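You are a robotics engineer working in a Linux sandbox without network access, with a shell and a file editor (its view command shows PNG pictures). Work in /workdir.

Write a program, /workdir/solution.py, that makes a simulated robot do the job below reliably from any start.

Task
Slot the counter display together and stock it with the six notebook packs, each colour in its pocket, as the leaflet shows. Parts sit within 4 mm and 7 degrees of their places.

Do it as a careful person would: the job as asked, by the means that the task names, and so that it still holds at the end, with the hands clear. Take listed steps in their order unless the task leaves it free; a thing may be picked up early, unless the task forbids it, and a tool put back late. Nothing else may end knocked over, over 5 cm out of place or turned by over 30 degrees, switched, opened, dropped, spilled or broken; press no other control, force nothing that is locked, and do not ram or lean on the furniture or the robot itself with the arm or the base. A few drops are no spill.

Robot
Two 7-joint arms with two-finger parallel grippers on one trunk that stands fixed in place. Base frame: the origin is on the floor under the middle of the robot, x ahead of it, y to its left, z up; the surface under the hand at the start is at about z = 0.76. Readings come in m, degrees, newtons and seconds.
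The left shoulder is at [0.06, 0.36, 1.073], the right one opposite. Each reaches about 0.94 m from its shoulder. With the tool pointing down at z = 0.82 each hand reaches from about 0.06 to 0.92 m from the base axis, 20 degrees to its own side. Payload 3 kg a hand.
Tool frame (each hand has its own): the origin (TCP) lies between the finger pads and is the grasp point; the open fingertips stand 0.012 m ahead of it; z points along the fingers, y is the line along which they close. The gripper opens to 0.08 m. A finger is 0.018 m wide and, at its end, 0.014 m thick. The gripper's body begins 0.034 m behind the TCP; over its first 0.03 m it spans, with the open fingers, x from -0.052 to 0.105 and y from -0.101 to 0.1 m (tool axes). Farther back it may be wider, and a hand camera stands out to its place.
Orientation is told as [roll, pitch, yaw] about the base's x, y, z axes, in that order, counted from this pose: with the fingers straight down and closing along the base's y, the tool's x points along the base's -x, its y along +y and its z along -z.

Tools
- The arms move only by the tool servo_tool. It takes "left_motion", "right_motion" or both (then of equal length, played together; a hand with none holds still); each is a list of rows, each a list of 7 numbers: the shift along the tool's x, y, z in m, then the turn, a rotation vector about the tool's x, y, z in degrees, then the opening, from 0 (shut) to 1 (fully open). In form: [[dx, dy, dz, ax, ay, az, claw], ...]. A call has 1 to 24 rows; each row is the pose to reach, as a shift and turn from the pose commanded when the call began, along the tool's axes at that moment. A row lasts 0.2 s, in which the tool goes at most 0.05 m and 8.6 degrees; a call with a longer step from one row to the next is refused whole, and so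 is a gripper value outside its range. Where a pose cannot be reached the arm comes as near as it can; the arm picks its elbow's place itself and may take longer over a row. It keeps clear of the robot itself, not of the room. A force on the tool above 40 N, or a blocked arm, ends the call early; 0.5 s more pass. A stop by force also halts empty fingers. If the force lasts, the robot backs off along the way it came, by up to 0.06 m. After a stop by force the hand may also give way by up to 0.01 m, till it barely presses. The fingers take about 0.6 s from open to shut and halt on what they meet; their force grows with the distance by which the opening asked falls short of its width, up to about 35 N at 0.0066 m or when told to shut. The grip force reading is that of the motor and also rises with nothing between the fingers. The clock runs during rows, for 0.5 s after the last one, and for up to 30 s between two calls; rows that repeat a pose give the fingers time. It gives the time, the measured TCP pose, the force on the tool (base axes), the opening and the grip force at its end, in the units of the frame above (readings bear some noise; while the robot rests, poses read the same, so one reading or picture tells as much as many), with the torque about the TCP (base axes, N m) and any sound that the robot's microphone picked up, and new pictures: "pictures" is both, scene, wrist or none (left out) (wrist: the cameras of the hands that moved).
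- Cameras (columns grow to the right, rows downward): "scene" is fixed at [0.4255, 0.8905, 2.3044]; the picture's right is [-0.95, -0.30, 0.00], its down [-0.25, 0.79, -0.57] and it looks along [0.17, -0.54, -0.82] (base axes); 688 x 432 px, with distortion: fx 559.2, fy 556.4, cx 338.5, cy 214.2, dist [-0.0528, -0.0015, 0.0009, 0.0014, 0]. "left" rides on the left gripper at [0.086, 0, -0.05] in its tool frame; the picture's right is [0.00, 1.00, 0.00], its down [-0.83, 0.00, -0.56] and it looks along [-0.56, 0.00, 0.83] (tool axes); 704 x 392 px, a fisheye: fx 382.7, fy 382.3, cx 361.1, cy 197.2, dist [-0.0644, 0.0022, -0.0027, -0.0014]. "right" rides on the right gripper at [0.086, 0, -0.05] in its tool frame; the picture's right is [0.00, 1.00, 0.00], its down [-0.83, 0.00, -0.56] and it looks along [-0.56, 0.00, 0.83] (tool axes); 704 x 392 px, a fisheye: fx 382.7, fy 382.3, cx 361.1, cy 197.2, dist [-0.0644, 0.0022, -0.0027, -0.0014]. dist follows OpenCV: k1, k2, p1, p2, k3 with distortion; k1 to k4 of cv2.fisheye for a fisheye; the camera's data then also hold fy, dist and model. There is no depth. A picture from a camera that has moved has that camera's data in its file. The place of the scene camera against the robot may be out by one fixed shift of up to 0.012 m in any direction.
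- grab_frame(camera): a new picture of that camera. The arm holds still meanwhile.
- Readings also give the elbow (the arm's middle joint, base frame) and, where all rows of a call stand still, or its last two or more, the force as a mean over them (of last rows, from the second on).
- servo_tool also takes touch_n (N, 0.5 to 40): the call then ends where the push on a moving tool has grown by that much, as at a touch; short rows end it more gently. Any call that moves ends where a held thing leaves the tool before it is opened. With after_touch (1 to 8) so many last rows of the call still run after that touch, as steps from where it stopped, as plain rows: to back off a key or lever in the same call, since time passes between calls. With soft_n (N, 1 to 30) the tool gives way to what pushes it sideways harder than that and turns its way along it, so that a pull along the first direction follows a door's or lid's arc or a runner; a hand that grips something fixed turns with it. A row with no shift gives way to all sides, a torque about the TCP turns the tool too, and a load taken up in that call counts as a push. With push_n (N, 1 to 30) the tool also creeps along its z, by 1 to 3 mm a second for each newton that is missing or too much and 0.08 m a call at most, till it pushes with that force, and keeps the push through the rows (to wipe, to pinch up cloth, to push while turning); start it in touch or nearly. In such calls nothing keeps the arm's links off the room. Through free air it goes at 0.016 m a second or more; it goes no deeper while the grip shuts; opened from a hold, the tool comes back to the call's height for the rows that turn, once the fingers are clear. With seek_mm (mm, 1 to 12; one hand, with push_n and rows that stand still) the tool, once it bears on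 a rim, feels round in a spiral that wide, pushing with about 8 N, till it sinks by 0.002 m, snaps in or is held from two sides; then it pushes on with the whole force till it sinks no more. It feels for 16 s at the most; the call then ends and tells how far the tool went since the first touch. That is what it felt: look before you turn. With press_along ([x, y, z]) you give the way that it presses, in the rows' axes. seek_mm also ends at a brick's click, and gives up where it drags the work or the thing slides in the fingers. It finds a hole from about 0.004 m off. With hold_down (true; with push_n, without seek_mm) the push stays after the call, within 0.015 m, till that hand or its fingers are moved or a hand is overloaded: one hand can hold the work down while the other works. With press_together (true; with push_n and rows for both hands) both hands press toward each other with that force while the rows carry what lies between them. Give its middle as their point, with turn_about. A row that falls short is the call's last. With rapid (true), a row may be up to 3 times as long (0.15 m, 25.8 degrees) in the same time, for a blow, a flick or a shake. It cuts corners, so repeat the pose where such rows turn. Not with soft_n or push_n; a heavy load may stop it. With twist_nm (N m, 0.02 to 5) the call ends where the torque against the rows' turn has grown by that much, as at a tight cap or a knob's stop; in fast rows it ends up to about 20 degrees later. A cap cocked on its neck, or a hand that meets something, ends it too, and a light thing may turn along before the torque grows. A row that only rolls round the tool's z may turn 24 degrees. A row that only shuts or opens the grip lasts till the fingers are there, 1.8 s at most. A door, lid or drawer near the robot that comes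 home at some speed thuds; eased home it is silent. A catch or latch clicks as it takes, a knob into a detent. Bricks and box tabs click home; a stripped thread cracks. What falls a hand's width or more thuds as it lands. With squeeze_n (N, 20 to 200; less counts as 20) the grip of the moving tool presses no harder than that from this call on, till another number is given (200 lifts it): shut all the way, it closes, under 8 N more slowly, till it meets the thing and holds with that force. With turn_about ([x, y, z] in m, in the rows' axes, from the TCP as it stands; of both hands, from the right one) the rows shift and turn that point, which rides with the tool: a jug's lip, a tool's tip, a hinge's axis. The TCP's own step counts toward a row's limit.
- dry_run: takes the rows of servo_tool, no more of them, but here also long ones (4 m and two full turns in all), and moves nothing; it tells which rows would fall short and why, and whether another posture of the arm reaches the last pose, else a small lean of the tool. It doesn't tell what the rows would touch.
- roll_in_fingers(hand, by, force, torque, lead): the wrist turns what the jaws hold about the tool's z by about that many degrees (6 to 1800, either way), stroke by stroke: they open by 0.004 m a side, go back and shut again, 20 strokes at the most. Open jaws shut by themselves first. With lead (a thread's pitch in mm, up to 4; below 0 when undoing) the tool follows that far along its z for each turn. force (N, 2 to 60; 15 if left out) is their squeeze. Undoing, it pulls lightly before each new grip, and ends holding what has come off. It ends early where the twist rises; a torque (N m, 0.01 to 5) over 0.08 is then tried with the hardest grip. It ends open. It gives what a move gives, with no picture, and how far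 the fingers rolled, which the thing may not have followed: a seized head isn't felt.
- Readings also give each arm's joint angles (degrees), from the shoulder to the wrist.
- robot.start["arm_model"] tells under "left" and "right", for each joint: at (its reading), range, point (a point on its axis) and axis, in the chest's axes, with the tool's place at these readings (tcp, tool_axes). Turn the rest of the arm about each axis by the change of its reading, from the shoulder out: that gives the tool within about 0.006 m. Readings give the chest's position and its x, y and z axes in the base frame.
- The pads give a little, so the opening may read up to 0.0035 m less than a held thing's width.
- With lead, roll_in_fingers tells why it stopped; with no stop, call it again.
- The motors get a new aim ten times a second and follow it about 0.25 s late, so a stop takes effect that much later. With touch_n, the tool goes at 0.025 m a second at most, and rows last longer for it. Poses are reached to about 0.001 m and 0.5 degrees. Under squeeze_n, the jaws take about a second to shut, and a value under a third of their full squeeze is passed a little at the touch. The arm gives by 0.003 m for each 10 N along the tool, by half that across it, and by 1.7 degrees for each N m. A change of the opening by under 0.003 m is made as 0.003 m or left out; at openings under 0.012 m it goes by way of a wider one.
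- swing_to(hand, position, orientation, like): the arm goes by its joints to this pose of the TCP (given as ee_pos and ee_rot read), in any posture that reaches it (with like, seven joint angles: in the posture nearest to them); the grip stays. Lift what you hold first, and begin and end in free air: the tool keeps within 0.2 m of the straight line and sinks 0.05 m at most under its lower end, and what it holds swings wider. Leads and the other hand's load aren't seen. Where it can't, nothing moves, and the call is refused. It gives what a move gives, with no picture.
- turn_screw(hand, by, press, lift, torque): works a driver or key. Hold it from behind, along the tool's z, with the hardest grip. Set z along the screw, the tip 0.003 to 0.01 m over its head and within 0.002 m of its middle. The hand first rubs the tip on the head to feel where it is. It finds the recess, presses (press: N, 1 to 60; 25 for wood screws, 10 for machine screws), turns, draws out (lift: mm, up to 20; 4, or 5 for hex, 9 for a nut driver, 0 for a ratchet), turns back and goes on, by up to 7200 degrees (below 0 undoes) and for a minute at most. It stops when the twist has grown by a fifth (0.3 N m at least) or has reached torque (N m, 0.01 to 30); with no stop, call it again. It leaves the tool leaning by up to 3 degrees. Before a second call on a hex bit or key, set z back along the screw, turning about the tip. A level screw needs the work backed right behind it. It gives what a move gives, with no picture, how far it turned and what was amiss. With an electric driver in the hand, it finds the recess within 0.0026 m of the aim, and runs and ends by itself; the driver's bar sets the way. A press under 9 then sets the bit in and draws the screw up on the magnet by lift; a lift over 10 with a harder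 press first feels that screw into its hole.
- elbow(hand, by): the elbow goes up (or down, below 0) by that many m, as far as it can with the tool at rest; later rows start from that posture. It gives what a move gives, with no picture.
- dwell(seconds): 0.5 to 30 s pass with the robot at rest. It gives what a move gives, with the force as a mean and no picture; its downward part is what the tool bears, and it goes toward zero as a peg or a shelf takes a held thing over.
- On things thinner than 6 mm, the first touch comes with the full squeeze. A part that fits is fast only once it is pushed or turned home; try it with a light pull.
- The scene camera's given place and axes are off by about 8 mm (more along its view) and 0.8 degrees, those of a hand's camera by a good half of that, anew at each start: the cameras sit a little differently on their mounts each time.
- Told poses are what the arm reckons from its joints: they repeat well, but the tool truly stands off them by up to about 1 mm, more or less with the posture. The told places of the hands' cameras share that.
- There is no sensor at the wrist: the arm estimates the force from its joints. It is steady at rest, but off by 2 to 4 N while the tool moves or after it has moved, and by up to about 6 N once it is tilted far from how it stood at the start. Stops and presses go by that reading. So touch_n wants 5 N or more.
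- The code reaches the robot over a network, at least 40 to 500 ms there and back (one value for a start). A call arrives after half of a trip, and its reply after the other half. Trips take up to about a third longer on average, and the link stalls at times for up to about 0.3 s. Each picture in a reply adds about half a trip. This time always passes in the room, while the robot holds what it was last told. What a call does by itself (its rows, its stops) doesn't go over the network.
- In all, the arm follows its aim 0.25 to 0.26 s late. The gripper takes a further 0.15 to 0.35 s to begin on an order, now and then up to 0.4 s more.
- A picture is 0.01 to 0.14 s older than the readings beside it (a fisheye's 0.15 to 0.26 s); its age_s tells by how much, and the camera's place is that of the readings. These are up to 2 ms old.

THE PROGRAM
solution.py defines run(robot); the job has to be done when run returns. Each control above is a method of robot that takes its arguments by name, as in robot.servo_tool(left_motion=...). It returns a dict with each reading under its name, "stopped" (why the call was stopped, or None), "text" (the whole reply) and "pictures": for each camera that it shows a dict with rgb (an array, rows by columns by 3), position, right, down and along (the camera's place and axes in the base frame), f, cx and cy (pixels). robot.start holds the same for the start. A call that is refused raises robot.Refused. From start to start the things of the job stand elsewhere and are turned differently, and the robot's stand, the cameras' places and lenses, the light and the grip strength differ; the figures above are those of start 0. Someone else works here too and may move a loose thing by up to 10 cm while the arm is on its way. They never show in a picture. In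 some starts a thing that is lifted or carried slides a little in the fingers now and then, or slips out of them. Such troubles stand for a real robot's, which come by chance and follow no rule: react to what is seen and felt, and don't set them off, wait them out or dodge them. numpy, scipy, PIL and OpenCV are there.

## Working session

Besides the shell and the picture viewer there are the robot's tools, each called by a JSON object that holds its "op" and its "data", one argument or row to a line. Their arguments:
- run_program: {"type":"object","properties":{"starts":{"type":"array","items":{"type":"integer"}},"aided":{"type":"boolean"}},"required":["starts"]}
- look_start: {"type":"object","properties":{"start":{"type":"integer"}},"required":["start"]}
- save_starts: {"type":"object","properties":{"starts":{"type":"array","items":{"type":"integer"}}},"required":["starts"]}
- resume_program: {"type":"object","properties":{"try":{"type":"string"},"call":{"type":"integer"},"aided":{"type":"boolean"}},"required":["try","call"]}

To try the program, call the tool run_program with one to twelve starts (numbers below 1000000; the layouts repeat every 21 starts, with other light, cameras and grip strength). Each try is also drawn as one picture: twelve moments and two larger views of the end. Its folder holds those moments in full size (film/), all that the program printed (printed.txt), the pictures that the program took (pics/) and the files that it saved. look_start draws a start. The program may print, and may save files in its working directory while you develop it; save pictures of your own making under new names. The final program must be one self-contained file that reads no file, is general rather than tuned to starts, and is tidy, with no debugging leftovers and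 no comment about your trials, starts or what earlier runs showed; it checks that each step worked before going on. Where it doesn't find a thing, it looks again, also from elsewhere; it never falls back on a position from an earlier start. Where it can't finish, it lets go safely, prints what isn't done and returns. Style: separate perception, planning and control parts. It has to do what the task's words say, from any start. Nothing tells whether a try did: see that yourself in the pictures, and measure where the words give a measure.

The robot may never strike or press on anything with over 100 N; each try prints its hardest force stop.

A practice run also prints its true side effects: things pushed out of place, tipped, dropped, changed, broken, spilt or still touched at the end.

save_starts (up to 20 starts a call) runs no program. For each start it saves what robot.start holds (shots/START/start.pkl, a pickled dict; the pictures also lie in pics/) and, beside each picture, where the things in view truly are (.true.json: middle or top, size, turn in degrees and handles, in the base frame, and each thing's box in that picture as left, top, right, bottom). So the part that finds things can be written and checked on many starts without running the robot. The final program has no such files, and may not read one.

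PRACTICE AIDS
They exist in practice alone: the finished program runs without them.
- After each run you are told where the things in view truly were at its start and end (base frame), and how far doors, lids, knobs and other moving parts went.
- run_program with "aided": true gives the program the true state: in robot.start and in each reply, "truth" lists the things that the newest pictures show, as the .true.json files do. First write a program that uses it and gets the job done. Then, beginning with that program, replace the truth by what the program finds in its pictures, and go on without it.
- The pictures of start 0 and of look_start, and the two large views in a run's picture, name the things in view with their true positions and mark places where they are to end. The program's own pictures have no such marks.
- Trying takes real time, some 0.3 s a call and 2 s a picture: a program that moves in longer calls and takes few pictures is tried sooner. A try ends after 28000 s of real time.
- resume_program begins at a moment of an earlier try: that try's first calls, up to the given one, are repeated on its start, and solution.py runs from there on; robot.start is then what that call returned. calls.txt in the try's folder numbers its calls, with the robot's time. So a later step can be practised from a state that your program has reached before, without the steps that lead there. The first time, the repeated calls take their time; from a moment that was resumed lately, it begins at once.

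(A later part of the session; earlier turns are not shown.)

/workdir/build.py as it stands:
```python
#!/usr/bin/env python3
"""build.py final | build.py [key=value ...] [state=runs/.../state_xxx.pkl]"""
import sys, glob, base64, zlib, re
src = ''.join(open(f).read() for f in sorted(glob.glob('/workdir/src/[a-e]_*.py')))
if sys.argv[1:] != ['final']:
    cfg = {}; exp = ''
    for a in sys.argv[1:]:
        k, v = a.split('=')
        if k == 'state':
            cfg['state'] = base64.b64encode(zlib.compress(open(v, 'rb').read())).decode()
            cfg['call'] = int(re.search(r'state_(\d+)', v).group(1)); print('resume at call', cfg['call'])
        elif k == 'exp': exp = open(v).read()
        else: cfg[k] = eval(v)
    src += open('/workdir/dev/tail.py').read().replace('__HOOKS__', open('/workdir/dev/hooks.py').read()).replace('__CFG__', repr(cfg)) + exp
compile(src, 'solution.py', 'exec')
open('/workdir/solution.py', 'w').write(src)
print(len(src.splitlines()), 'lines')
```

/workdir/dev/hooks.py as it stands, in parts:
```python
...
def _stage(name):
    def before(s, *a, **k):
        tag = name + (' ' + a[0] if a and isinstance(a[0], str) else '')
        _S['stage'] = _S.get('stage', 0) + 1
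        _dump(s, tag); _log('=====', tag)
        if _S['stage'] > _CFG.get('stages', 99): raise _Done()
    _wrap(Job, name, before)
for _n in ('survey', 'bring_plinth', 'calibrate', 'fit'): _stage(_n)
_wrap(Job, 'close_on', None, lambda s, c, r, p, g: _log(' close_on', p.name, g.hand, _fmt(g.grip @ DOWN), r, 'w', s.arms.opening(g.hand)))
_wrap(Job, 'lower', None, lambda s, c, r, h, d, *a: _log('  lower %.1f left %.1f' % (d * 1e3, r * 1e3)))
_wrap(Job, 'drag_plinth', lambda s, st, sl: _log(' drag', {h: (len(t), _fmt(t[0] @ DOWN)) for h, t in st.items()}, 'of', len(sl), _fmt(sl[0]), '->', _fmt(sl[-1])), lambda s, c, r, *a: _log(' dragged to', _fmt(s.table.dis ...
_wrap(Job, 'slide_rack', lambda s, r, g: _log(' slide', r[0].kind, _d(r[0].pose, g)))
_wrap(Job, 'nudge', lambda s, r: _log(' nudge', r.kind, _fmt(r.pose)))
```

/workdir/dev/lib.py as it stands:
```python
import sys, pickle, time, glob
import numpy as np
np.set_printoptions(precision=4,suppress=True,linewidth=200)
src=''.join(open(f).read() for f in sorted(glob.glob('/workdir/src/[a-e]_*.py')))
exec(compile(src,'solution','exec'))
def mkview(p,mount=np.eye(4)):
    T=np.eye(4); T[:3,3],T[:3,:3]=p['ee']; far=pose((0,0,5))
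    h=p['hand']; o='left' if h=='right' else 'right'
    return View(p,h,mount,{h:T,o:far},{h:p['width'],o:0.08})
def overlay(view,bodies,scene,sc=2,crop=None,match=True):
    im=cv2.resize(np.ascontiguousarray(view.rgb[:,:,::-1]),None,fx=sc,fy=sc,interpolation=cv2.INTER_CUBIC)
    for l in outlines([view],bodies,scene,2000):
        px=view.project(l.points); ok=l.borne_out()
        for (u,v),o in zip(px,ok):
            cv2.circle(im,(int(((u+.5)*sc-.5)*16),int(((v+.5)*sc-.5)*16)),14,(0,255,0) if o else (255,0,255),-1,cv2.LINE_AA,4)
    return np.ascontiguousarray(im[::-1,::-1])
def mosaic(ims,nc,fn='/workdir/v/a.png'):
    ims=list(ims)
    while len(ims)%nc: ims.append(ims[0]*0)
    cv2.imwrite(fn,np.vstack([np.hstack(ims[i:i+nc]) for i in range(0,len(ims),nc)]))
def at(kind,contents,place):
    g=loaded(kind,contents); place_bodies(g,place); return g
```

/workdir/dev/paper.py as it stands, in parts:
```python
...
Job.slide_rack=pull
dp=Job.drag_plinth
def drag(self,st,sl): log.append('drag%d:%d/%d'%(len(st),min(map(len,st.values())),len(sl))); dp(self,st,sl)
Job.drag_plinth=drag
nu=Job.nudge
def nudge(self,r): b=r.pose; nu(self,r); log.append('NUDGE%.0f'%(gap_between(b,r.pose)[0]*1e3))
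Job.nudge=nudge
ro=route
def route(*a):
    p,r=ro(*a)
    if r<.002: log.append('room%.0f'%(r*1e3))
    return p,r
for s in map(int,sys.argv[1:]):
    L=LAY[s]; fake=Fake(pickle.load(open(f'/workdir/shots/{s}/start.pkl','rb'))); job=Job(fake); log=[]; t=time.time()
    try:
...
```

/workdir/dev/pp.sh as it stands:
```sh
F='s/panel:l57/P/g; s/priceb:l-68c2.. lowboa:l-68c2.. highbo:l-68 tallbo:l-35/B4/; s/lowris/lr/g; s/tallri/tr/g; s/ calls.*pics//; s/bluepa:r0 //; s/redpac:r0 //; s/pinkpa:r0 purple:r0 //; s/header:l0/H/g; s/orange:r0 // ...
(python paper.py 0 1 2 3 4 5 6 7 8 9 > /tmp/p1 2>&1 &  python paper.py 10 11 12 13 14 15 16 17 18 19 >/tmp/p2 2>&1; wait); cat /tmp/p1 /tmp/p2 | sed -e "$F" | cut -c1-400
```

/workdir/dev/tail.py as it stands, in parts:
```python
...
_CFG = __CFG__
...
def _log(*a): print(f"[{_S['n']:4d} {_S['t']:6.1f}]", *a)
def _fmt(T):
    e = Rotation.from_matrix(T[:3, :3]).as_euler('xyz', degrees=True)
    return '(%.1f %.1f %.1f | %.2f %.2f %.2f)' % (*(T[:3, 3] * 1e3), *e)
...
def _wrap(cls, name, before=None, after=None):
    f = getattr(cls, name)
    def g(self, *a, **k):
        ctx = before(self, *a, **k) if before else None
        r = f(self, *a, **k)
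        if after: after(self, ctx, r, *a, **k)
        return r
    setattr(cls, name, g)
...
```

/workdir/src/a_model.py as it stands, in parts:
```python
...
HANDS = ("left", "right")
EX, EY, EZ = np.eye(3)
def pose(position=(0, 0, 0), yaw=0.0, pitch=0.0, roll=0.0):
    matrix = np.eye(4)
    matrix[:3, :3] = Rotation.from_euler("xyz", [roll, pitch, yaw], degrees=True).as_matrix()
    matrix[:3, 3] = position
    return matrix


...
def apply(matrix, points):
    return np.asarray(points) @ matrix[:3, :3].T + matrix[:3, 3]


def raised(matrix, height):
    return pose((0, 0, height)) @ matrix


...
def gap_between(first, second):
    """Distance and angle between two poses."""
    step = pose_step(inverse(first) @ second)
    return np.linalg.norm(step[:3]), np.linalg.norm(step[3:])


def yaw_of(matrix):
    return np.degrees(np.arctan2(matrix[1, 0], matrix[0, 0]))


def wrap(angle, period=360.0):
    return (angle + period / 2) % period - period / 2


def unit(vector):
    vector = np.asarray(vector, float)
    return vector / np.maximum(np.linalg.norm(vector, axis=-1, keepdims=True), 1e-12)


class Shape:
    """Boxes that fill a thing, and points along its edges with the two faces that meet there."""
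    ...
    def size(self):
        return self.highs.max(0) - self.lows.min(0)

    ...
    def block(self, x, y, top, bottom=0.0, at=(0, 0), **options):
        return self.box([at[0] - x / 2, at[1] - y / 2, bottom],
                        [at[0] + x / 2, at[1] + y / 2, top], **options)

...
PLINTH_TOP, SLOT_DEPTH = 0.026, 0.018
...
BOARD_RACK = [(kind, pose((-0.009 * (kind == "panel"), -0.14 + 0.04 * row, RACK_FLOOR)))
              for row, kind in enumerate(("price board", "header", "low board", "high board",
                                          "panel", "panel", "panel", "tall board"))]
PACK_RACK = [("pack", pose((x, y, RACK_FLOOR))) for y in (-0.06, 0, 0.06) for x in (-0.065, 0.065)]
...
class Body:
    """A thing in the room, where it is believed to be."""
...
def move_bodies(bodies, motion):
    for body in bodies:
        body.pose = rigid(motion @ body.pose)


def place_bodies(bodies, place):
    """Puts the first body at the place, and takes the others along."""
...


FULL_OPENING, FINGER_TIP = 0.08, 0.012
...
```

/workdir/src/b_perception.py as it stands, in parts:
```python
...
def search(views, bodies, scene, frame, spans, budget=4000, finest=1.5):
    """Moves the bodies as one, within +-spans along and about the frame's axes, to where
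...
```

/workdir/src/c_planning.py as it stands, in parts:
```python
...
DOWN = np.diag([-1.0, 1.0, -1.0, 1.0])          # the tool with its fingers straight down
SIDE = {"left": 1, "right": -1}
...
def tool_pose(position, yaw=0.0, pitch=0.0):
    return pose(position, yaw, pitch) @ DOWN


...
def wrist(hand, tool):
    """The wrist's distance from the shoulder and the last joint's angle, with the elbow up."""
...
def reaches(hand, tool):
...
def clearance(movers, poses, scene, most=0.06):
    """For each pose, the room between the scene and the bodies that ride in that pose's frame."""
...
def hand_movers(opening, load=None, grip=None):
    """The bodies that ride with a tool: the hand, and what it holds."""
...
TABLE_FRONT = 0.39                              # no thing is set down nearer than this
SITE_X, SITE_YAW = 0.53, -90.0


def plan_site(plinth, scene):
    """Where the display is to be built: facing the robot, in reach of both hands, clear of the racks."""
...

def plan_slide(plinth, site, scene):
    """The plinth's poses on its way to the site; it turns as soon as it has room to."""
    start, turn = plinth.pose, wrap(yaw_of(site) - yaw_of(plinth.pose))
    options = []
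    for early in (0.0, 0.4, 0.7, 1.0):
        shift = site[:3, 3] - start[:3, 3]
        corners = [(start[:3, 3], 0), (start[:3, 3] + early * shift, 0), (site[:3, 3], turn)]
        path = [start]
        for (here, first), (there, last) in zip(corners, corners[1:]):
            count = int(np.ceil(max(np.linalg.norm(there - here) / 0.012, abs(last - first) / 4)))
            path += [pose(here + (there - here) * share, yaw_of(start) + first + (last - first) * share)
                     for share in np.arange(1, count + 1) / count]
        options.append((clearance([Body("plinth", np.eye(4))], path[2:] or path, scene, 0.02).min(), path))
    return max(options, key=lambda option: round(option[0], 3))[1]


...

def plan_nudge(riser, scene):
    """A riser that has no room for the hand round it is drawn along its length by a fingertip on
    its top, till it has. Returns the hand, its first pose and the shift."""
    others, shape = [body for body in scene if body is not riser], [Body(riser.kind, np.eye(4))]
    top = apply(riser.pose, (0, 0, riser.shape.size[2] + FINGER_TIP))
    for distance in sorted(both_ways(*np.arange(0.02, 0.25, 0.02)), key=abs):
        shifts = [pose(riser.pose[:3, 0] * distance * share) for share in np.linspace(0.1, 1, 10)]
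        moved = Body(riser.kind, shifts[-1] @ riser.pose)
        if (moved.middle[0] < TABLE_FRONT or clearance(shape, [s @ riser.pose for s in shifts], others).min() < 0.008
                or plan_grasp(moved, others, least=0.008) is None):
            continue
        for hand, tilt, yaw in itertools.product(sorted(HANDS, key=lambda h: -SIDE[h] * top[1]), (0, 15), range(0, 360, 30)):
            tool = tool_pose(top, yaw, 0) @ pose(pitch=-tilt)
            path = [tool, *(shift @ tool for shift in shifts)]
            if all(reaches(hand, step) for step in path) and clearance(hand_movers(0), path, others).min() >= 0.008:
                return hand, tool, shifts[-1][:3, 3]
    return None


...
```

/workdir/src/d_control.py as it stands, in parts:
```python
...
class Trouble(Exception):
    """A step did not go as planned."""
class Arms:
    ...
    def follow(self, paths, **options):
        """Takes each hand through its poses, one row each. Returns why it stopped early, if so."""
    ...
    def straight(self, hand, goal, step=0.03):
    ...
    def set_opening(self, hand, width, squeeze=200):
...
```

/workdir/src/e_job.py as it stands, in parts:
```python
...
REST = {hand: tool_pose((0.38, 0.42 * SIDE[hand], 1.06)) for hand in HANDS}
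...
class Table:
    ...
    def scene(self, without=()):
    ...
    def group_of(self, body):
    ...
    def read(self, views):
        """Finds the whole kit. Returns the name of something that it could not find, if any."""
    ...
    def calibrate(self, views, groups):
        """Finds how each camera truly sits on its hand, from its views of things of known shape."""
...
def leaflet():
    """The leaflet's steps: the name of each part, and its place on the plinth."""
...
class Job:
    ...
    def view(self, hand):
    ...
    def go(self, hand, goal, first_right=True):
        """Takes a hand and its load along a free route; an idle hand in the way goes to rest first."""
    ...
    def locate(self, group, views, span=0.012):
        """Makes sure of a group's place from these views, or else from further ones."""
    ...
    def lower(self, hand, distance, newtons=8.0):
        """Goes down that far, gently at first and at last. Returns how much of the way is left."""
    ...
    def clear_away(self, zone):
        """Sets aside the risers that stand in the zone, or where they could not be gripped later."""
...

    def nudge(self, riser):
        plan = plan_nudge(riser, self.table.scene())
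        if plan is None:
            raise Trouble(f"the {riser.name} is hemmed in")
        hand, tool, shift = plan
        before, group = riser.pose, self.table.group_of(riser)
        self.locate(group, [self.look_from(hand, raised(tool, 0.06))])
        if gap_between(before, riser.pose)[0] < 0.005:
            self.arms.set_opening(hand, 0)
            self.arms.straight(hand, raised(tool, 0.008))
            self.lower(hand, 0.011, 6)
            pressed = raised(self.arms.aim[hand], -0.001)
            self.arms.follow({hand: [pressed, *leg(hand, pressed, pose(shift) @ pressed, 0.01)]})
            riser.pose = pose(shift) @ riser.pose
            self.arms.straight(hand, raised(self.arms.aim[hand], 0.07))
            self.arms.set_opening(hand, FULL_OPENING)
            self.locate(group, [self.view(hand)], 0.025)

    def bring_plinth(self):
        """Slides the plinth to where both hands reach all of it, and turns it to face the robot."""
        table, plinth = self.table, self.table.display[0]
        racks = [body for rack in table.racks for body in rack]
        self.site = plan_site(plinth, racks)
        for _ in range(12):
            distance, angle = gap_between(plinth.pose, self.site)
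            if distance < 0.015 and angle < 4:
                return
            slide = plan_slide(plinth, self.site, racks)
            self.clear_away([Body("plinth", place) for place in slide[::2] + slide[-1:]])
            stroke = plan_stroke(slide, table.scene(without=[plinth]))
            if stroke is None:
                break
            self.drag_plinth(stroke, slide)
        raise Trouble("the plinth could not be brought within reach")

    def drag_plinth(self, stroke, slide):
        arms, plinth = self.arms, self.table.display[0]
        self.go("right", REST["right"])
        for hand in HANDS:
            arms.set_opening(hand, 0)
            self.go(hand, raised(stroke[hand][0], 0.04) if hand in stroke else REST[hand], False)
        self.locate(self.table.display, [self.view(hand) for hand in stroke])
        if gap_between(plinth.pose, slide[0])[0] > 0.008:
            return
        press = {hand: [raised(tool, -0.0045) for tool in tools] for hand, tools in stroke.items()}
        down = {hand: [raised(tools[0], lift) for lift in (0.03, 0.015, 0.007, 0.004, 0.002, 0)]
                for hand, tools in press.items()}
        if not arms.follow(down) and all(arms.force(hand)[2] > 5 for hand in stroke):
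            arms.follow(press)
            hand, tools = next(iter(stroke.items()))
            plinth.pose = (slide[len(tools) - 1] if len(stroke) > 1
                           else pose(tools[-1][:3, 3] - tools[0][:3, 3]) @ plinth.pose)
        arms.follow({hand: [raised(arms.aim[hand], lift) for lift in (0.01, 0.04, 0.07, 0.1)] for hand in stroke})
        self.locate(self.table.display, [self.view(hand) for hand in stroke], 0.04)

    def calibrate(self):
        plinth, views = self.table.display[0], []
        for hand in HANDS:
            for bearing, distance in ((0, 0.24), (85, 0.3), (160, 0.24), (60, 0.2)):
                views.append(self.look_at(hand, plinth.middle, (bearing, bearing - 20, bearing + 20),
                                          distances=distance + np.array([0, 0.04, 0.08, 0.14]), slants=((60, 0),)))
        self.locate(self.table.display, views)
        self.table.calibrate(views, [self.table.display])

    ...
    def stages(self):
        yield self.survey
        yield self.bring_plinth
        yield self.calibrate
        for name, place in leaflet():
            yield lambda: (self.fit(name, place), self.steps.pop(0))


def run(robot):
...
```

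{"op": "resume_program", "data": {
  "try": "006_start0",
  "call": 14
}}

```text
start 0: the program ran to its end; ended at 277 s after 112 calls; force stops 2, the hardest at 48 N; side effects: none; picture: runs/008_start0/film.png
truly, at the start (base frame, m): display plinth middle [0.747, -0.062, 0.773], turned 136.0 degrees; stepped side panel middle [0.78, 0.274, 0.842], turned -90.0 degrees; stepped side panel middle [0.82, 0.274, 0.842], turned -90.0 degrees; stepped side panel middle [0.86, 0.274, 0.842], turned -90.0 degrees; price board middle [0.62, 0.265, 0.788], turned -90.0 degrees; low cross board middle [0.7, 0.265, 0.803], turned -90.0 degrees; high cross board middle [0.74, 0.265, 0.818], turned -90.0 degrees; tall cross board middle [0.9, 0.265, 0.833], turned -90.0 degrees; low riser middle [0.542, 0.264, 0.775], turned 112.0 degrees; low riser middle [0.481, 0.075, 0.775], turned 63.0 degrees; tall riser middle [0.506, -0.312, 0.79], turned -153.0 degrees; tall riser middle [0.435, -0.107, 0.79], turned -162.0 degrees; blue notebook pack middle [0.756, -0.438, 0.839], turned -85.0 degrees; orange notebook pack middle [0.804, -0.303, 0.839], turned -85.0 degrees; red notebook pack middle [0.684, -0.314, 0.839], turned -85.0 degrees; green notebook pack middle [0.816, -0.432, 0.839], turned -85.0 degrees
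truly, at the end (base frame, m): display plinth middle [0.552, -0.045, 0.773], turned -131.0 degrees; stepped side panel middle [0.78, 0.274, 0.842], turned -90.0 degrees; stepped side panel middle [0.82, 0.274, 0.842], turned -90.0 degrees; stepped side panel middle [0.86, 0.274, 0.842], turned -90.0 degrees; price board middle [0.62, 0.265, 0.788], turned -90.0 degrees; low cross board middle [0.7, 0.265, 0.803], turned -90.0 degrees; high cross board middle [0.74, 0.265, 0.818], turned -90.0 degrees; tall cross board middle [0.9, 0.265, 0.833], turned -90.0 degrees; low riser middle [0.542, 0.264, 0.775], turned 112.0 degrees; low riser middle [0.44, 0.172, 0.775], turned 0.0 degrees; tall riser middle [0.506, -0.312, 0.79], turned -153.0 degrees; tall riser middle [0.39, -0.404, 0.79], turned -90.0 degrees; blue notebook pack middle [0.756, -0.438, 0.839], turned -85.0 degrees; orange notebook pack middle [0.804, -0.303, 0.839], turned -85.0 degrees; red notebook pack middle [0.684, -0.314, 0.839], turned -85.0 degrees; green notebook pack middle [0.816, -0.432, 0.839], turned -85.0 degrees
00)
[ 105  230.7]    . servo_tool {} STOP stopped in row 11 (right hand): the force on the tool passed its limit at 48 N (the readings are from after th l [0.4976 0.0076 0.7984] F[-2.9, -0.6, 4.2] w0.0 r [ 0.5314 -0.187   0.7983] F[0.5, -0.9, 0.9] w0.0
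[ 108  233.0]   confirm plinth False (0.00 -0.00 -0.00 | 0.00 0.00 0.00) sup 0.12
[ 112  245.6]   find_again plinth True (-8.87 11.40 -0.00 | 0.00 -0.00 -21.11)
[ 112  245.6]  dragged to (559.3 -45.6 760.0 | 0.00 -0.00 -138.69)
[ 112  245.6]  drag {'left': (14, '(595.2 92.4 798.0 | 0.00 0.00 -90.00)'), 'right': (14, '(523.5 -183.6 798.0 | 0.00 0.00 90.00)')} of 14 (559.3 -45.6 760.0 | 0.00 -0.00 -138.69) -> (530.0 -50.0 760.0 | 0.00 0.00 -90.00)
[ 120  266.6]    . servo_tool {} STOP stopped in row 5 (right hand): the force on the tool passed its limit at 40 N (the readings are from after the l [0.5741 0.0946 0.7989] F[-1.1, -1.0, 0.2] w0.0 r [ 0.5356 -0.1866  0.7986] F[0.3, 0.0, 0.4] w0.0019
[ 123  268.3]   confirm plinth False (-0.00 0.00 0.00 | 0.00 0.00 0.00) sup 0.03
[ 126  276.8] EXC Traceback (most recent call last):
  File "solution.py", line 1842, in run
    try: _run(robot)
         ~~~~^^^^^^^
  File "solution.py", line 1741, in run
    stage()
    ~~~~~^^
  File "solution.py", line 1791, in g
    r = f(self, *a, **k)
  File "solution.py", line 1541, in bring_plinth
    self.drag_plinth(stroke, slide)
    ~~~~~~~~~~~~~~~~^^^^^^^^^^^^^^^
  File "solution.py", line 1791, in g
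    r = f(self, *a, **k)
  File "solution.py", line 1562, in drag_plinth
    self.locate(self.table.display, [self.view(hand) for hand in stroke], 0.04)
    ~~~~~~~~~~~^^^^^^^^^^^^^^^^^^^^^^^^^^^^^^^^^^^^^^^^^^^^^^^^^^^^^^^^^^^^^^^^
  File "solution.py", line 1397, in locate
    views.append(self.look_at(hands[0], target, bearings, distances=(0.42, 0.48, 0.55), slants=((58, 0), (45, 0))))
                 ~~~~~~~~~~~~^^^^^^^^^^^^^^^^^^^^^^^^^^^^^^^^^^^^^^^^^^^^^^^^^^^^^^^^^^^^^^^^^^^^^^^^^^^^^^^^^^^^^
  File "solution.py", line 1371, in look_at
    return self.look_from(hand, tool)
           ~~~~~~~~~~~~~~^^^^^^^^^^^^
  File "solution.py", line 1361, in look_from
    self.go(hand, tool)
    ~~~~~~~^^^^^^^^^^^^
  File "solution.py", line 1357, in go
    self.arms.travel(hand, path)
    ~~~~~~~~~~~~~~~~^^^^^^^^^^^^
  File "solution.py", line 1171, in travel
    raise Trouble(f"the {hand} hand did not arrive: {stopped or 'it fell short'}")
<run_path>.Trouble: the right hand did not arrive: it fell short

[ 126  276.8] end; cpu 36
```

```bash
cd /workdir; cut -c1-260 runs/008_start0/printed.txt | head -50; ls runs/008_start0
```

```text
[  14   19.7] ===== survey
[  28   42.5] mounts (3.31 -1.91 -3.82 | -0.13 0.57 -0.10) (-0.18 -1.22 0.41 | -0.31 0.04 0.30) plinth (745.8 -61.1 760.0 | 0.00 0.00 136.15)
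[  28   42.5] mounts (3.56 -1.28 -4.22 | -0.04 0.56 -0.11) (-0.25 -0.88 0.34 | -0.27 0.06 0.28) plinth (745.7 -61.0 760.0 | 0.00 0.00 136.16)
[  28   42.5] read -> None 
      plinth (745.7 -61.0 760.0 | 0.00 0.00 136.16) sup 0.96 
      board rack (759.2 266.4 760.0 | -0.00 -0.00 -90.02) sup 0.80 
      pack rack (750.0 -373.4 760.0 | 0.00 -0.00 -84.48) sup 0.77 
      post stand (893.7 -355.4 760.0 | -0.00 -0.00 -86.81) sup 0.86 
      tall riser (433.2 -106.0 760.0 | -0.00 -0.00 18.83) sup 0.91 
      low riser (479.7 77.0 760.0 | -0.00 0.00 63.76) sup 0.92 
      tall riser (505.0 -312.2 760.0 | -0.00 0.00 26.46) sup 0.92 
      low riser (540.6 265.2 760.0 | -0.00 0.00 112.36) sup 0.91 ['red pack', 'purple pack', 'pink pack', 'blue pack', 'orange pack', 'green pack']
[  28   42.5] ===== bring_plinth
[  31   73.8]   confirm tall riser True (1.91 -0.90 0.00 | 0.00 -0.00 -0.48) sup 0.84
[  34   79.2]    . servo_tool {'touch_n': 8}  r [ 0.4349 -0.1066  0.8181] F[0.0, -0.1, 2.1] w0.041
[  39   85.8]  close_on tall riser right (0.0 0.0 59.0 | 0.00 0.00 0.00) True w 0.0289
[  42   95.3]    . servo_tool {'touch_n': 8.0} STOP stopped in row 15 (right hand): the force on the tool changed by as much as was asked; the commanded pose now  r [ 0.3897 -0.4036  0.8194] F[1.1, -0.5, -1.0] w0.0289
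[  42   95.3]   lower 17.0 left 1.5
[  50  110.3]    . servo_tool {'touch_n': 8}  l [0.479  0.0771 0.789 ] F[-0.2, -0.2, -0.7] w0.041
[  52  113.8]  close_on low riser left (0.0 0.0 29.0 | 0.00 0.00 0.00) True w 0.0292
[  55  122.2]    . servo_tool {'touch_n': 8.0} STOP stopped in row 15 (left hand): the force on the tool changed by as much as was asked; the commanded pose now l l [0.4399 0.1716 0.7889] F[-1.1, -0.8, -0.9] w0.0292
[  55  122.2]   lower 17.0 left 2.2
[  57  125.5]  drag {'right': (16, '(623.7 -54.8 798.0 | 0.00 0.00 90.00)')} of 35 (745.7 -61.0 760.0 | 0.00 0.00 136.16) -> (530.0 -50.0 760.0 | 0.00 0.00 -90.00)
[  64  142.8]   confirm plinth True (-2.16 0.43 0.00 | -0.00 -0.00 -0.02) sup 0.85
[  68  150.8]   confirm plinth True (-12.47 -13.03 -0.00 | -0.00 -0.00 -0.19) sup 0.97
[  68  150.8]  dragged to (592.4 -53.3 760.0 | 0.00 0.00 135.96)
[  68  150.8]  drag {'left': (8, '(563.2 86.3 798.0 | 0.00 0.00 -90.00)'), 'right': (8, '(677.2 -135.3 798.0 | 0.00 0.00 90.00)')} of 35 (592.4 -53.3 760.0 | 0.00 0.00 135.96) -> (530.0 -50.0 760.0 | 0.00 0.00 -90.00)
[  73  165.9]   confirm plinth True (1.07 0.61 -0.00 | 0.00 -0.00 -0.01) sup 0.73
[  78  172.8]   confirm plinth True (-3.75 -7.15 0.00 | 0.00 0.00 -3.32) sup 0.82
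[  78  172.8]  dragged to (585.2 -46.8 760.0 | 0.00 0.00 160.23)
[  78  172.8]  drag {'left': (5, '(501.2 68.4 798.0 | 0.00 0.00 -90.00)'), 'right': (5, '(669.2 -162.0 798.0 | 0.00 0.00 45.00)')} of 29 (585.2 -46.8 760.0 | 0.00 0.00 160.23) -> (530.0 -50.0 760.0 | 0.00 0.00 -90.00)
[  88  191.1]   confirm plinth True (-0.79 -0.91 0.00 | 0.00 0.00 -1.75) sup 0.75
[  88  191.1]  dragged to (578.2 -46.4 760.0 | 0.00 0.00 174.17)
[  88  191.1]  drag {'left': (7, '(586.3 33.2 798.0 | 0.00 0.00 -135.00)'), 'right': (7, '(452.6 -114.0 798.0 | 0.00 0.00 45.00)')} of 25 (578.2 -46.4 760.0 | 0.00 0.00 174.17) -> (530.0 -50.0 760.0 | 0.00 0.00 -90.00)
[  93  203.8]   confirm plinth True (-2.53 -0.51 -0.00 | -0.00 0.00 -0.16) sup 0.80
[  98  211.2]   confirm plinth True (-5.38 -0.62 -0.00 | 0.00 0.00 -2.99) sup 0.88
[  98  211.2]  dragged to (571.0 -45.0 760.0 | 0.00 0.00 -164.87)
[  98  211.2]  drag {'left': (13, '(550.2 32.2 798.0 | 0.00 0.00 -90.00)'), 'right': (13, '(478.0 -153.1 798.0 | 0.00 0.00 90.00)')} of 20 (571.0 -45.0 760.0 | 0.00 0.00 -164.87) -> (530.0 -50.0 760.0 | 0.00 0.00 -90.00)
[ 105  230.7]    . servo_tool {} STOP stopped in row 11 (right hand): the force on the tool passed its limit at 48 N (the readings are from after th l [0.4976 0.0076 0.7984] F[-2.9, -0.6, 4.2] w0.0 r [ 0.5314 -0.187   0.7983] F[0.5, -0.9, 0.9] w0.0
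[ 108  233.0]   confirm plinth False (0.00 -0.00 -0.00 | 0.00 0.00 0.00) sup 0.12
[ 112  245.6]   find_again plinth True (-8.87 11.40 -0.00 | 0.00 -0.00 -21.11)
[ 112  245.6]  dragged to (559.3 -45.6 760.0 | 0.00 -0.00 -138.69)
[ 112  245.6]  drag {'left': (14, '(595.2 92.4 798.0 | 0.00 0.00 -90.00)'), 'right': (14, '(523.5 -183.6 798.0 | 0.00 0.00 90.00)')} of 14 (559.3 -45.6 760.0 | 0.00 -0.00 -138.69) -> (530.0 -50.0 760.0 | 0.00 0.00 -90.00)
[ 120  266.6]    . servo_tool {} STOP stopped in row 5 (right hand): the force on the tool passed its limit at 40 N (the readings are from after the l [0.5741 0.0946 0.7989] F[-1.1, -1.0, 0.2] w0.0 r [ 0.5356 -0.1866  0.7986] F[0.3, 0.0, 0.4] w0.0019
[ 123  268.3]   confirm plinth False (-0.00 0.00 0.00 | 0.00 0.00 0.00) sup 0.03
[ 126  276.8] EXC Traceback (most recent call last):
  File "solution.py", line 1842, in run
    try: _run(robot)
         ~~~~^^^^^^^
  File "solution.py", line 1741, in run
calls.txt
film
film.png
o0028_001_read.jpg
o0108_002_NOconfirm_plinth.jpg
o0112_003_again_plinth.jpg
o0123_004_NOconfirm_plinth.jpg
pics
printed.txt
solution.py
state_0014_survey.pkl
state_0028_bring_plinth.pkl
```

View /workdir/runs/008_start0/film.png

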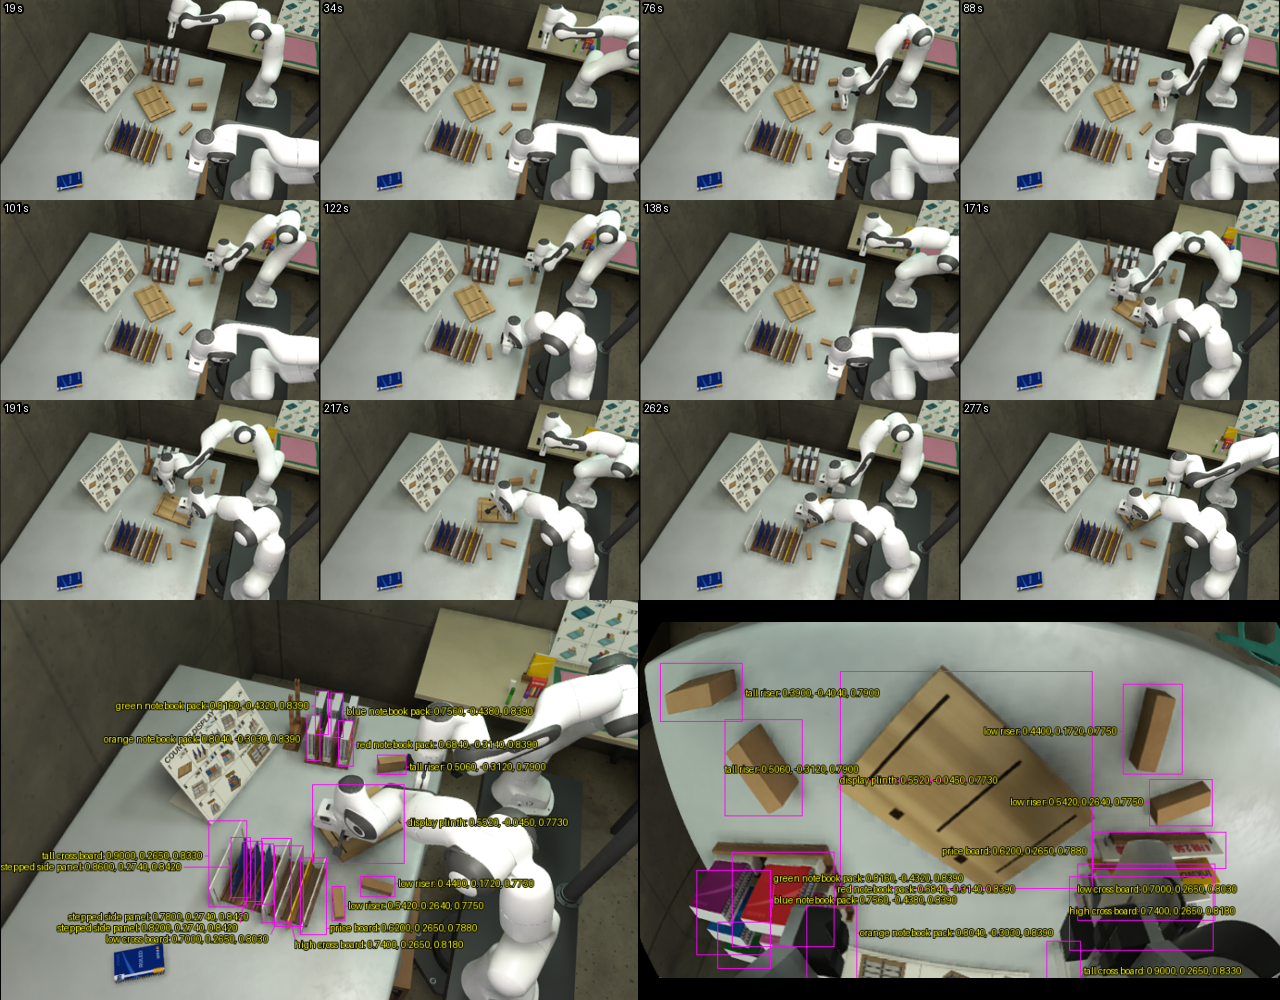

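```bash
cd /workdir/dev; cat > t7.py <<'EOF'
from lib import *
LAY=pickle.load(open('layouts.pkl','rb'))
for s,L in LAY.items():
    racks=at('board rack',BOARD_RACK,L['board rack'])+at('pack rack',PACK_RACK,L['pack rack'])
    pl=Body('plinth',L['plinth']); site=plan_site(pl,racks); me=[Body('plinth',np.eye(4))]
    def circ(x,y): return clearance(me,[pose((x,y,.76),a) for a in range(0,180,6)],racks,0.1).min()
    y0=yaw_of(pl.pose)
    path=[pose(pl.pose[:3,3]+(site[:3,3]-pl.pose[:3,3])*f,y0) for f in np.linspace(0,1,20)]
    c=clearance(me,path,racks,.1)
    print(s,'plinth',pl.pose[:2,3],'turn %.0f'%wrap(-90-y0),'site y %.2f'%site[1,3],'circle %.0f %.0f'%(circ(.53,site[1,3])*1e3,circ(.5,site[1,3])*1e3),'line start %.0f min %.0f'%(c[0]*1e3,c.min()*1e3), 'rack',L['board rack'][:2,3],'%.0f'%yaw_of(L['board rack']),L['pack rack'][:2,3],'%.0f'%yaw_of(L['pack rack']))
EOF
python t7.py
```

```text
0 plinth [ 0.747 -0.062] turn 134 site y -0.05 circle 43 57 line start 19 min 19 rack [0.76  0.265] -90 [ 0.75  -0.373] -85
1 plinth [ 0.77  -0.082] turn -2 site y -0.06 circle 48 60 line start 21 min 21 rack [0.765 0.244] -98 [ 0.738 -0.371] -84
2 plinth [ 0.783 -0.077] turn -175 site y -0.06 circle 48 55 line start 50 min 48 rack [0.745  0.2575] -96 [ 0.711 -0.388] -91
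3 plinth [ 0.769 -0.138] turn -5 site y -0.07 circle 51 64 line start 52 min 52 rack [0.7565 0.2515] -92 [ 0.744 -0.454] -85
4 plinth [0.751 0.049] turn -1 site y 0.03 circle 30 45 line start 21 min 21 rack [0.763 0.331] -88 [ 0.7315 -0.265 ] -95
5 plinth [ 0.76  -0.041] turn -88 site y -0.00 circle 53 66 line start 60 min 60 rack [0.7685 0.3335] -81 [ 0.745  -0.3245] -93
6 plinth [ 0.771 -0.084] turn 27 site y -0.10 circle 58 70 line start 33 min 27 rack [0.762 0.239] -84 [ 0.754  -0.4235] -85
7 plinth [ 0.759 -0.048] turn -12 site y -0.06 circle 40 51 line start 52 min 38 rack [0.734  0.2615] -90 [ 0.7635 -0.425 ] -89
8 plinth [ 0.764 -0.004] turn -3 site y -0.02 circle 56 69 line start 52 min 52 rack [0.7685 0.313 ] -85 [ 0.7545 -0.3535] -88
9 plinth [ 0.766 -0.052] turn -12 site y -0.06 circle 48 62 line start 50 min 36 rack [0.764  0.2575] -91 [ 0.73  -0.404] -109
10 plinth [0.78  0.068] turn -14 site y 0.07 circle 50 63 line start 44 min 38 rack [0.765 0.394] -88 [ 0.736 -0.267] -105
11 plinth [ 0.808 -0.111] turn 177 site y -0.09 circle 44 58 line start 32 min 32 rack [0.762 0.222] -92 [ 0.731 -0.409] -91
12 plinth [0.788 0.036] turn 10 site y 0.03 circle 55 75 line start 57 min 49 rack [0.7665 0.371 ] -86 [ 0.7425 -0.296 ] -91
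13 plinth [0.747 0.031] turn 1 site y 0.04 circle 59 70 line start 45 min 45 rack [0.733  0.3875] -87 [ 0.714 -0.287] -81
14 plinth [0.796 0.044] turn -13 site y 0.05 circle 31 46 line start 20 min 19 rack [0.753  0.3585] -89 [ 0.7185 -0.2545] -92
15 plinth [ 0.74  -0.065] turn -2 site y -0.08 circle 55 67 line start 49 min 49 rack [0.7625 0.26  ] -82 [ 0.7235 -0.425 ] -100
16 plinth [ 0.771 -0.14 ] turn 6 site y -0.07 circle 54 68 line start 34 min 34 rack [0.7655 0.2475] -95 [ 0.7085 -0.445 ] -84
17 plinth [0.749 0.058] turn -59 site y 0.05 circle 43 57 line start 33 min 30 rack [0.76  0.365] -90 [ 0.739  -0.2725] -92
18 plinth [0.807 0.066] turn 1 site y 0.03 circle 55 65 line start 52 min 52 rack [0.7325 0.4015] -101 [ 0.735 -0.289] -87
19 plinth [ 0.777 -0.108] turn -1 site y -0.10 circle 60 72 line start 53 min 53 rack [0.766  0.2195] -96 [ 0.745  -0.4525] -84
```

```bash
cd /workdir; python - <<'EOF'
s=open('src/c_planning.py').read()
a=s.index('def plan_slide('); b=s.index('def plan_nudge(')
s=s[:a]+'''def turn_to(place, goal):
    return wrap(yaw_of(goal) - yaw_of(place))


def swept_by(plinth, site):
    """The room that the plinth takes on its way to the site, and with the fingertips that turn it there."""
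    shift, turn = site[:3, 3] - plinth.pose[:3, 3], turn_to(plinth.pose, site)
    wide = Shape().block(*plinth.shape.size[:2] + 0.04 * (abs(turn) > SITE_TURN), PLINTH_TOP)
    return ([Body("plinth", pose(shift * share) @ plinth.pose) for share in np.linspace(0, 1, 6)]
            + [Body("plinth", site @ pose(yaw=-turn * share), wide) for share in np.linspace(0, 1, 2 + int(abs(turn) / 12))])


def free_run(hand, tools, scene):
    """The first of these poses, as far as the shut hand has reach and room."""
    tools = list(itertools.takewhile(lambda tool: reaches(hand, tool), tools))
    return tools and tools[:np.argmin(np.r_[clearance(hand_movers(0.0), tools, scene, 0.01) >= 0.008, False])]


def plan_drag(plinth, site, scene):
    """Fingertips on the plinth's leading rim draw it toward the site. Returns the hand and its poses."""
    shift = site[:3, 3] - plinth.pose[:3, 3]
    heading, rim = unit(shift @ plinth.pose[:3, :3]), plinth.shape.size[:2] / 2 - 0.017
    point = apply(plinth.pose, heading / np.max(np.abs(heading[:2]) / rim) + (PLINTH_TOP + FINGER_TIP) * EZ)
    runs = [(hand, free_run(hand, [tool_pose(point + shift * share, yaw * SIDE[hand])
                                   for share in np.linspace(0, 1, 20)], scene))
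            for hand, yaw in itertools.product(HANDS, (-90, -45, -135, 0))]
    return max(((hand, run) for hand, run in runs if len(run) > 3), default=None,
               key=lambda option: len(option[1]) - wrist(option[0], option[1][0])[0])


TURN_STEP, RUN_UP = 4.0, 4.0


def plan_turn(plinth, site, scene):
    """Both hands' fingertips push on the plinth's sides, near opposite corners, and turn it as far
    as they can. Returns each hand's poses, and the turn."""
    turn, (x, y) = turn_to(plinth.pose, site), plinth.shape.size[:2] / 2
    sense = np.sign(turn)
    turns = np.linspace(-sense * RUN_UP, turn, 2 + int((abs(turn) + RUN_UP) / TURN_STEP))

    def longest_run(hand, point, out):
        runs = []
        for yaw in range(0, 360, 45):
            thickness = np.abs(out @ pose(yaw=yaw)[:3, :3]) @ (0.0095, 0.018, 0)
            tool = tool_pose(point + out * thickness + (0.012 + FINGER_TIP) * EZ, yaw)
            tools = (plinth.pose @ pose(yaw=angle) @ tool for angle in turns)
            own_side = itertools.takewhile(lambda t: SIDE[hand] * (t[1, 3] - plinth.pose[1, 3]) > 0.08, tools)
            runs.append(free_run(hand, own_side, scene))
        runs = [run for run in runs if run]
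        return max(runs, default=[], key=lambda run: len(run) + SIDE[hand] * np.mean([t[1, 0] for t in run])
                   - 5 * max(0, max(wrist(hand, t)[0] for t in run) - 0.55))

    options = []
    for (point, out), side in itertools.product((((sense * (x - 0.02), -y, 0), -EY), ((x, sense * (y - 0.018), 0), EX)), (-1, 1)):
        runs = {hand: longest_run(hand, side * SIDE[hand] * np.array(point), side * SIDE[hand] * out) for hand in HANDS}
        count = min(map(len, runs.values()))
        if count >= min(3, len(turns)):
            options.append(({hand: run[:count] for hand, run in runs.items()}, turns[count - 1]))
    return max(options, key=lambda option: abs(option[1]), default=None)


'''+s[b:]
s=s.replace("SITE_X, SITE_YAW = 0.53, -90.0\n","SITE_X, SITE_YAW = 0.53, -90.0\nSITE_SHIFT, SITE_TURN = 0.015, 4.0              # how near to the site is near enough\n")
open('src/c_planning.py','w').write(s)
s=open('src/e_job.py').read()
a=s.index('    def bring_plinth('); b=s.index('    def calibrate(self):')
s=s[:a]+'''    def bring_plinth(self):
        """Slides the plinth to where both hands reach all of it, and turns it to face the robot."""
        table, plinth = self.table, self.table.display[0]
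        self.site = plan_site(plinth, [body for rack in table.racks for body in rack])
        for attempt in range(12):
            distance, angle = gap_between(plinth.pose, self.site)
            slack = 1 + attempt // 8
            if distance < slack * SITE_SHIFT and angle < slack * SITE_TURN:
                return
            self.clear_away(swept_by(plinth, self.site))
            if distance > SITE_SHIFT * (1 if angle < SITE_TURN else 1.6):
                self.drag_plinth()
            else:
                self.turn_plinth()
        raise Trouble("the plinth could not be brought within reach")

    def hover(self, tools, group):
        """Brings shut hands over these poses. Tells whether the group still stands as it did."""
        before = group[0].pose
        for hand in HANDS:
            if hand not in tools or len(tools) > 1 and hand == "right":
                self.go(hand, REST[hand])
        for hand, tool in tools.items():
            self.arms.set_opening(hand, 0)
            self.go(hand, raised(tool, 0.05), False)
        self.locate(group, [self.view(hand) for hand in tools])
        distance, angle = gap_between(before, group[0].pose)
        return distance < 0.005 and angle < 2

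    def rise_and_see(self, hands, group):
        aim = self.arms.aim
        self.arms.follow({hand: [raised(aim[hand], lift) for lift in (0.01, 0.04, 0.07, 0.1)] for hand in hands})
        self.locate(group, [self.view(hand) for hand in hands], 0.03)

    def drag(self, group, hand, tools, newtons):
        """Draws a thing over the table with shut fingertips on its top."""
        arms = self.arms
        if self.hover({hand: tools[0]}, group):
            arms.straight(hand, raised(tools[0], 0.006))
            if self.lower(hand, 0.012, 6) > 0.001:
                start = arms.tool(hand)
                path = [pose(tool[:3, 3] - tools[0][:3, 3]) @ arms.aim[hand] for tool in tools]
                arms.follow({hand: path[:1] * 2 + path}, push_n=newtons)
                arms.aim[hand] = arms.tool(hand)
                move_bodies(group, pose((arms.tool(hand) - start)[:3, 3] * (1, 1, 0)))
            self.rise_and_see([hand], group)

    def drag_plinth(self):
        display = self.table.display
        plan = plan_drag(display[0], self.site, self.table.scene(without=display))
        if plan is None:
            raise Trouble("no hand gets at the plinth")
        self.drag(display, *plan, 15)

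    def turn_plinth(self):
        arms, display = self.arms, self.table.display
        plan = plan_turn(display[0], self.site, self.table.scene(without=display))
        if plan is None:
            raise Trouble("there is no room to turn the plinth")
        paths, turn = plan
        if self.hover({hand: path[0] for hand, path in paths.items()}, display):
            down = {hand: [raised(path[0], lift) for lift in np.linspace(0.045, 0, 10)] for hand, path in paths.items()}
            if not arms.follow(down, touch_n=10):
                arms.follow({hand: path + path[-1:] + path[-2:-1] for hand, path in paths.items()})
                place_bodies(display, display[0].pose @ pose(yaw=turn))
            self.rise_and_see(HANDS, display)

'''+s[b:]
a=s.index('    def nudge('); b=s.index('    def bring_plinth(')
s=s[:a]+'''    def nudge(self, riser):
        plan = plan_nudge(riser, self.table.scene())
        if plan is None:
            raise Trouble(f"the {riser.name} is hemmed in")
        self.drag(self.table.group_of(riser), *plan, 6)

'''+s[b:]
open('src/e_job.py','w').write(s)
s=open('src/c_planning.py').read()
s=s.replace("                return hand, tool, shifts[-1][:3, 3]","                return hand, path").replace("Returns the hand, its first pose and the shift.","Returns the hand and its poses.")
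open('src/c_planning.py','w').write(s)
s=open('dev/hooks.py').read()
import re
s=re.sub(r"_wrap\(Job, 'drag_plinth'.*\n","""_wrap(Job, 'drag', lambda s, g, h, t, n: _log(' drag', g[0].kind, h, len(t), _fmt(t[0] @ DOWN), _fmt(t[-1] @ DOWN)), lambda s, c, r, g, *a: _log(' dragged to', _fmt(g[0].pose)))
_wrap(Job, 'turn_plinth', lambda s: _log(' turn'), lambda s, c, r, *a: _log(' turned to', _fmt(s.table.display[0].pose)))
""",s)
s=s.replace("""    _wrap(Job, name, before)
""","""    _wrap(Job, name, before)
    f = getattr(Job, name)
    def g(s, *a, **k):
        if _CFG.get('skip') and name != _CFG['skip']: return
        _CFG['skip'] = None
        return f(s, *a, **k)
    setattr(Job, name, g)
""")
open('dev/hooks.py','w').write(s)
s=open('build.py').read()
s=s.replace("print('resume at call'","cfg['skip'] = re.search(r'state_\\d+_(survey|bring_plinth|calibrate|fit)', v).group(1); print('resume at call'")
open('build.py','w').write(s)
s=open('src/e_job.py').read()
s=s.replace("for name, place in leaflet():\n            yield","for name, place in list(self.steps):\n            yield")
open('src/e_job.py','w').write(s)
s=open('dev/paper.py').read()
a=s.index('dp=Job.drag_plinth'); b=s.index('nu=Job.nudge')
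s=s[:a]+'''dp=Job.drag
def drag(self,g,h,t,n): log.append('drag%s%d'%(h[0],len(t))); dp(self,g,h,t,n)
Job.drag=drag
lo=Job.lower
Job.lower=lambda self,h,d,n=8: (lo(self,h,d,n)+(0.004 if d==0.012 else 0))
pt=plan_turn
def plan_turn(*a):
    r=pt(*a); log.append('turn%.0f'%r[1] if r else 'NOTURN'); return r
import lib; lib.plan_turn=plan_turn
'''+s[b:]
s=s.replace("    if r<.002: log.append('room%.0f'%(r*1e3))\n    return p,r\n","    if r<.002: log.append('room%.0f'%(r*1e3))\n    return p,r\nlib.route=route\n")
open('dev/paper.py','w').write(s)
EOF
cd dev; time OMP_NUM_THREADS=1 bash pp.sh
```

```text
0 [ 0.53 -0.05] tr:r0 tr:r0 tr:r0 tr:r0 tr:r0 tr:r0 TROUBLE the tall riser could not be gripped | 64 4s
1 [ 0.53 -0.06] lr:r0 lr:r0 lr:r0 lr:r0 lr:r0 lr:r0 TROUBLE the low riser could not be gripped | 63 4s
2 [ 0.53 -0.06] tr:r0 tr:r0 tr:r0 tr:r0 tr:r0 tr:r0 TROUBLE the tall riser could not be gripped | 62 3s
3 [ 0.53 -0.07] tr:r0 tr:r0 tr:r0 tr:r0 tr:r0 tr:r0 TROUBLE the tall riser could not be gripped | 62 3s
4 [0.53 0.03] tr:r0 tr:r0 tr:r0 tr:r0 tr:r0 tr:r0 TROUBLE the tall riser could not be gripped | 62 5s
5 [ 0.53 -0.  ] tr:l0 tr:l0 tr:l0 tr:l0 tr:l0 tr:l0 TROUBLE the tall riser could not be gripped | 64 4s
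6 [ 0.53 -0.1 ] tr:r0 tr:r0 tr:r0 tr:r0 tr:r0 tr:r0 TROUBLE the tall riser could not be gripped | 63 2s
7 [ 0.53 -0.06] tr:l0 tr:l0 tr:l0 tr:l0 tr:l0 tr:l0 TROUBLE the tall riser could not be gripped | 63 4s
8 [ 0.53 -0.02] lr:l0 lr:l0 lr:l0 lr:l0 lr:l0 lr:l0 TROUBLE the low riser could not be gripped | 63 10s
9 [ 0.53 -0.06] tr:r0 tr:r0 tr:r0 tr:r0 tr:r0 tr:r0 TROUBLE the tall riser could not be gripped | 62 3s
10 [0.53 0.07] tr:r0 tr:r0 tr:r0 tr:r0 tr:r0 tr:r0 TROUBLE the tall riser could not be gripped | 63 3s
11 [ 0.53 -0.09] tr:r0 tr:r0 tr:r0 tr:r0 tr:r0 tr:r0 TROUBLE the tall riser could not be gripped | 62 3s
12 [0.53 0.03] tr:r0 tr:r0 tr:r0 tr:r0 tr:r0 tr:r0 TROUBLE the tall riser could not be gripped | 62 3s
13 [0.53 0.04] tr:l0 tr:l0 tr:l0 tr:l0 tr:l0 tr:l0 TROUBLE the tall riser could not be gripped | 62 3s
14 [0.53 0.05] tr:l0 tr:l0 tr:l0 tr:l0 tr:l0 tr:l0 TROUBLE the tall riser could not be gripped | 64 3s
15 [ 0.53 -0.08] tr:r0 tr:r0 tr:r0 tr:r0 tr:r0 tr:r0 TROUBLE the tall riser could not be gripped | 62 7s
16 [ 0.53 -0.07] tr:r0 tr:r0 tr:r0 tr:r0 tr:r0 tr:r0 TROUBLE the tall riser could not be gripped | 62 3s
17 [0.53 0.05] lr:r-15 lr:r-15 lr:r-15 lr:r-15 lr:r-15 lr:r-15 TROUBLE the low riser could not be gripped | 62 3s
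18 [0.53 0.03] lr:l0 lr:l0 lr:l0 lr:l0 lr:l0 lr:l0 TROUBLE the low riser could not be gripped | 62 3s
19 [ 0.53 -0.1 ] tr:r0 tr:r0 tr:r0 tr:r0 tr:r0 tr:r0 TROUBLE the tall riser could not be gripped | 62 2s
real	0m41.767s
user	1m14.621s
sys	0m0.164s
```

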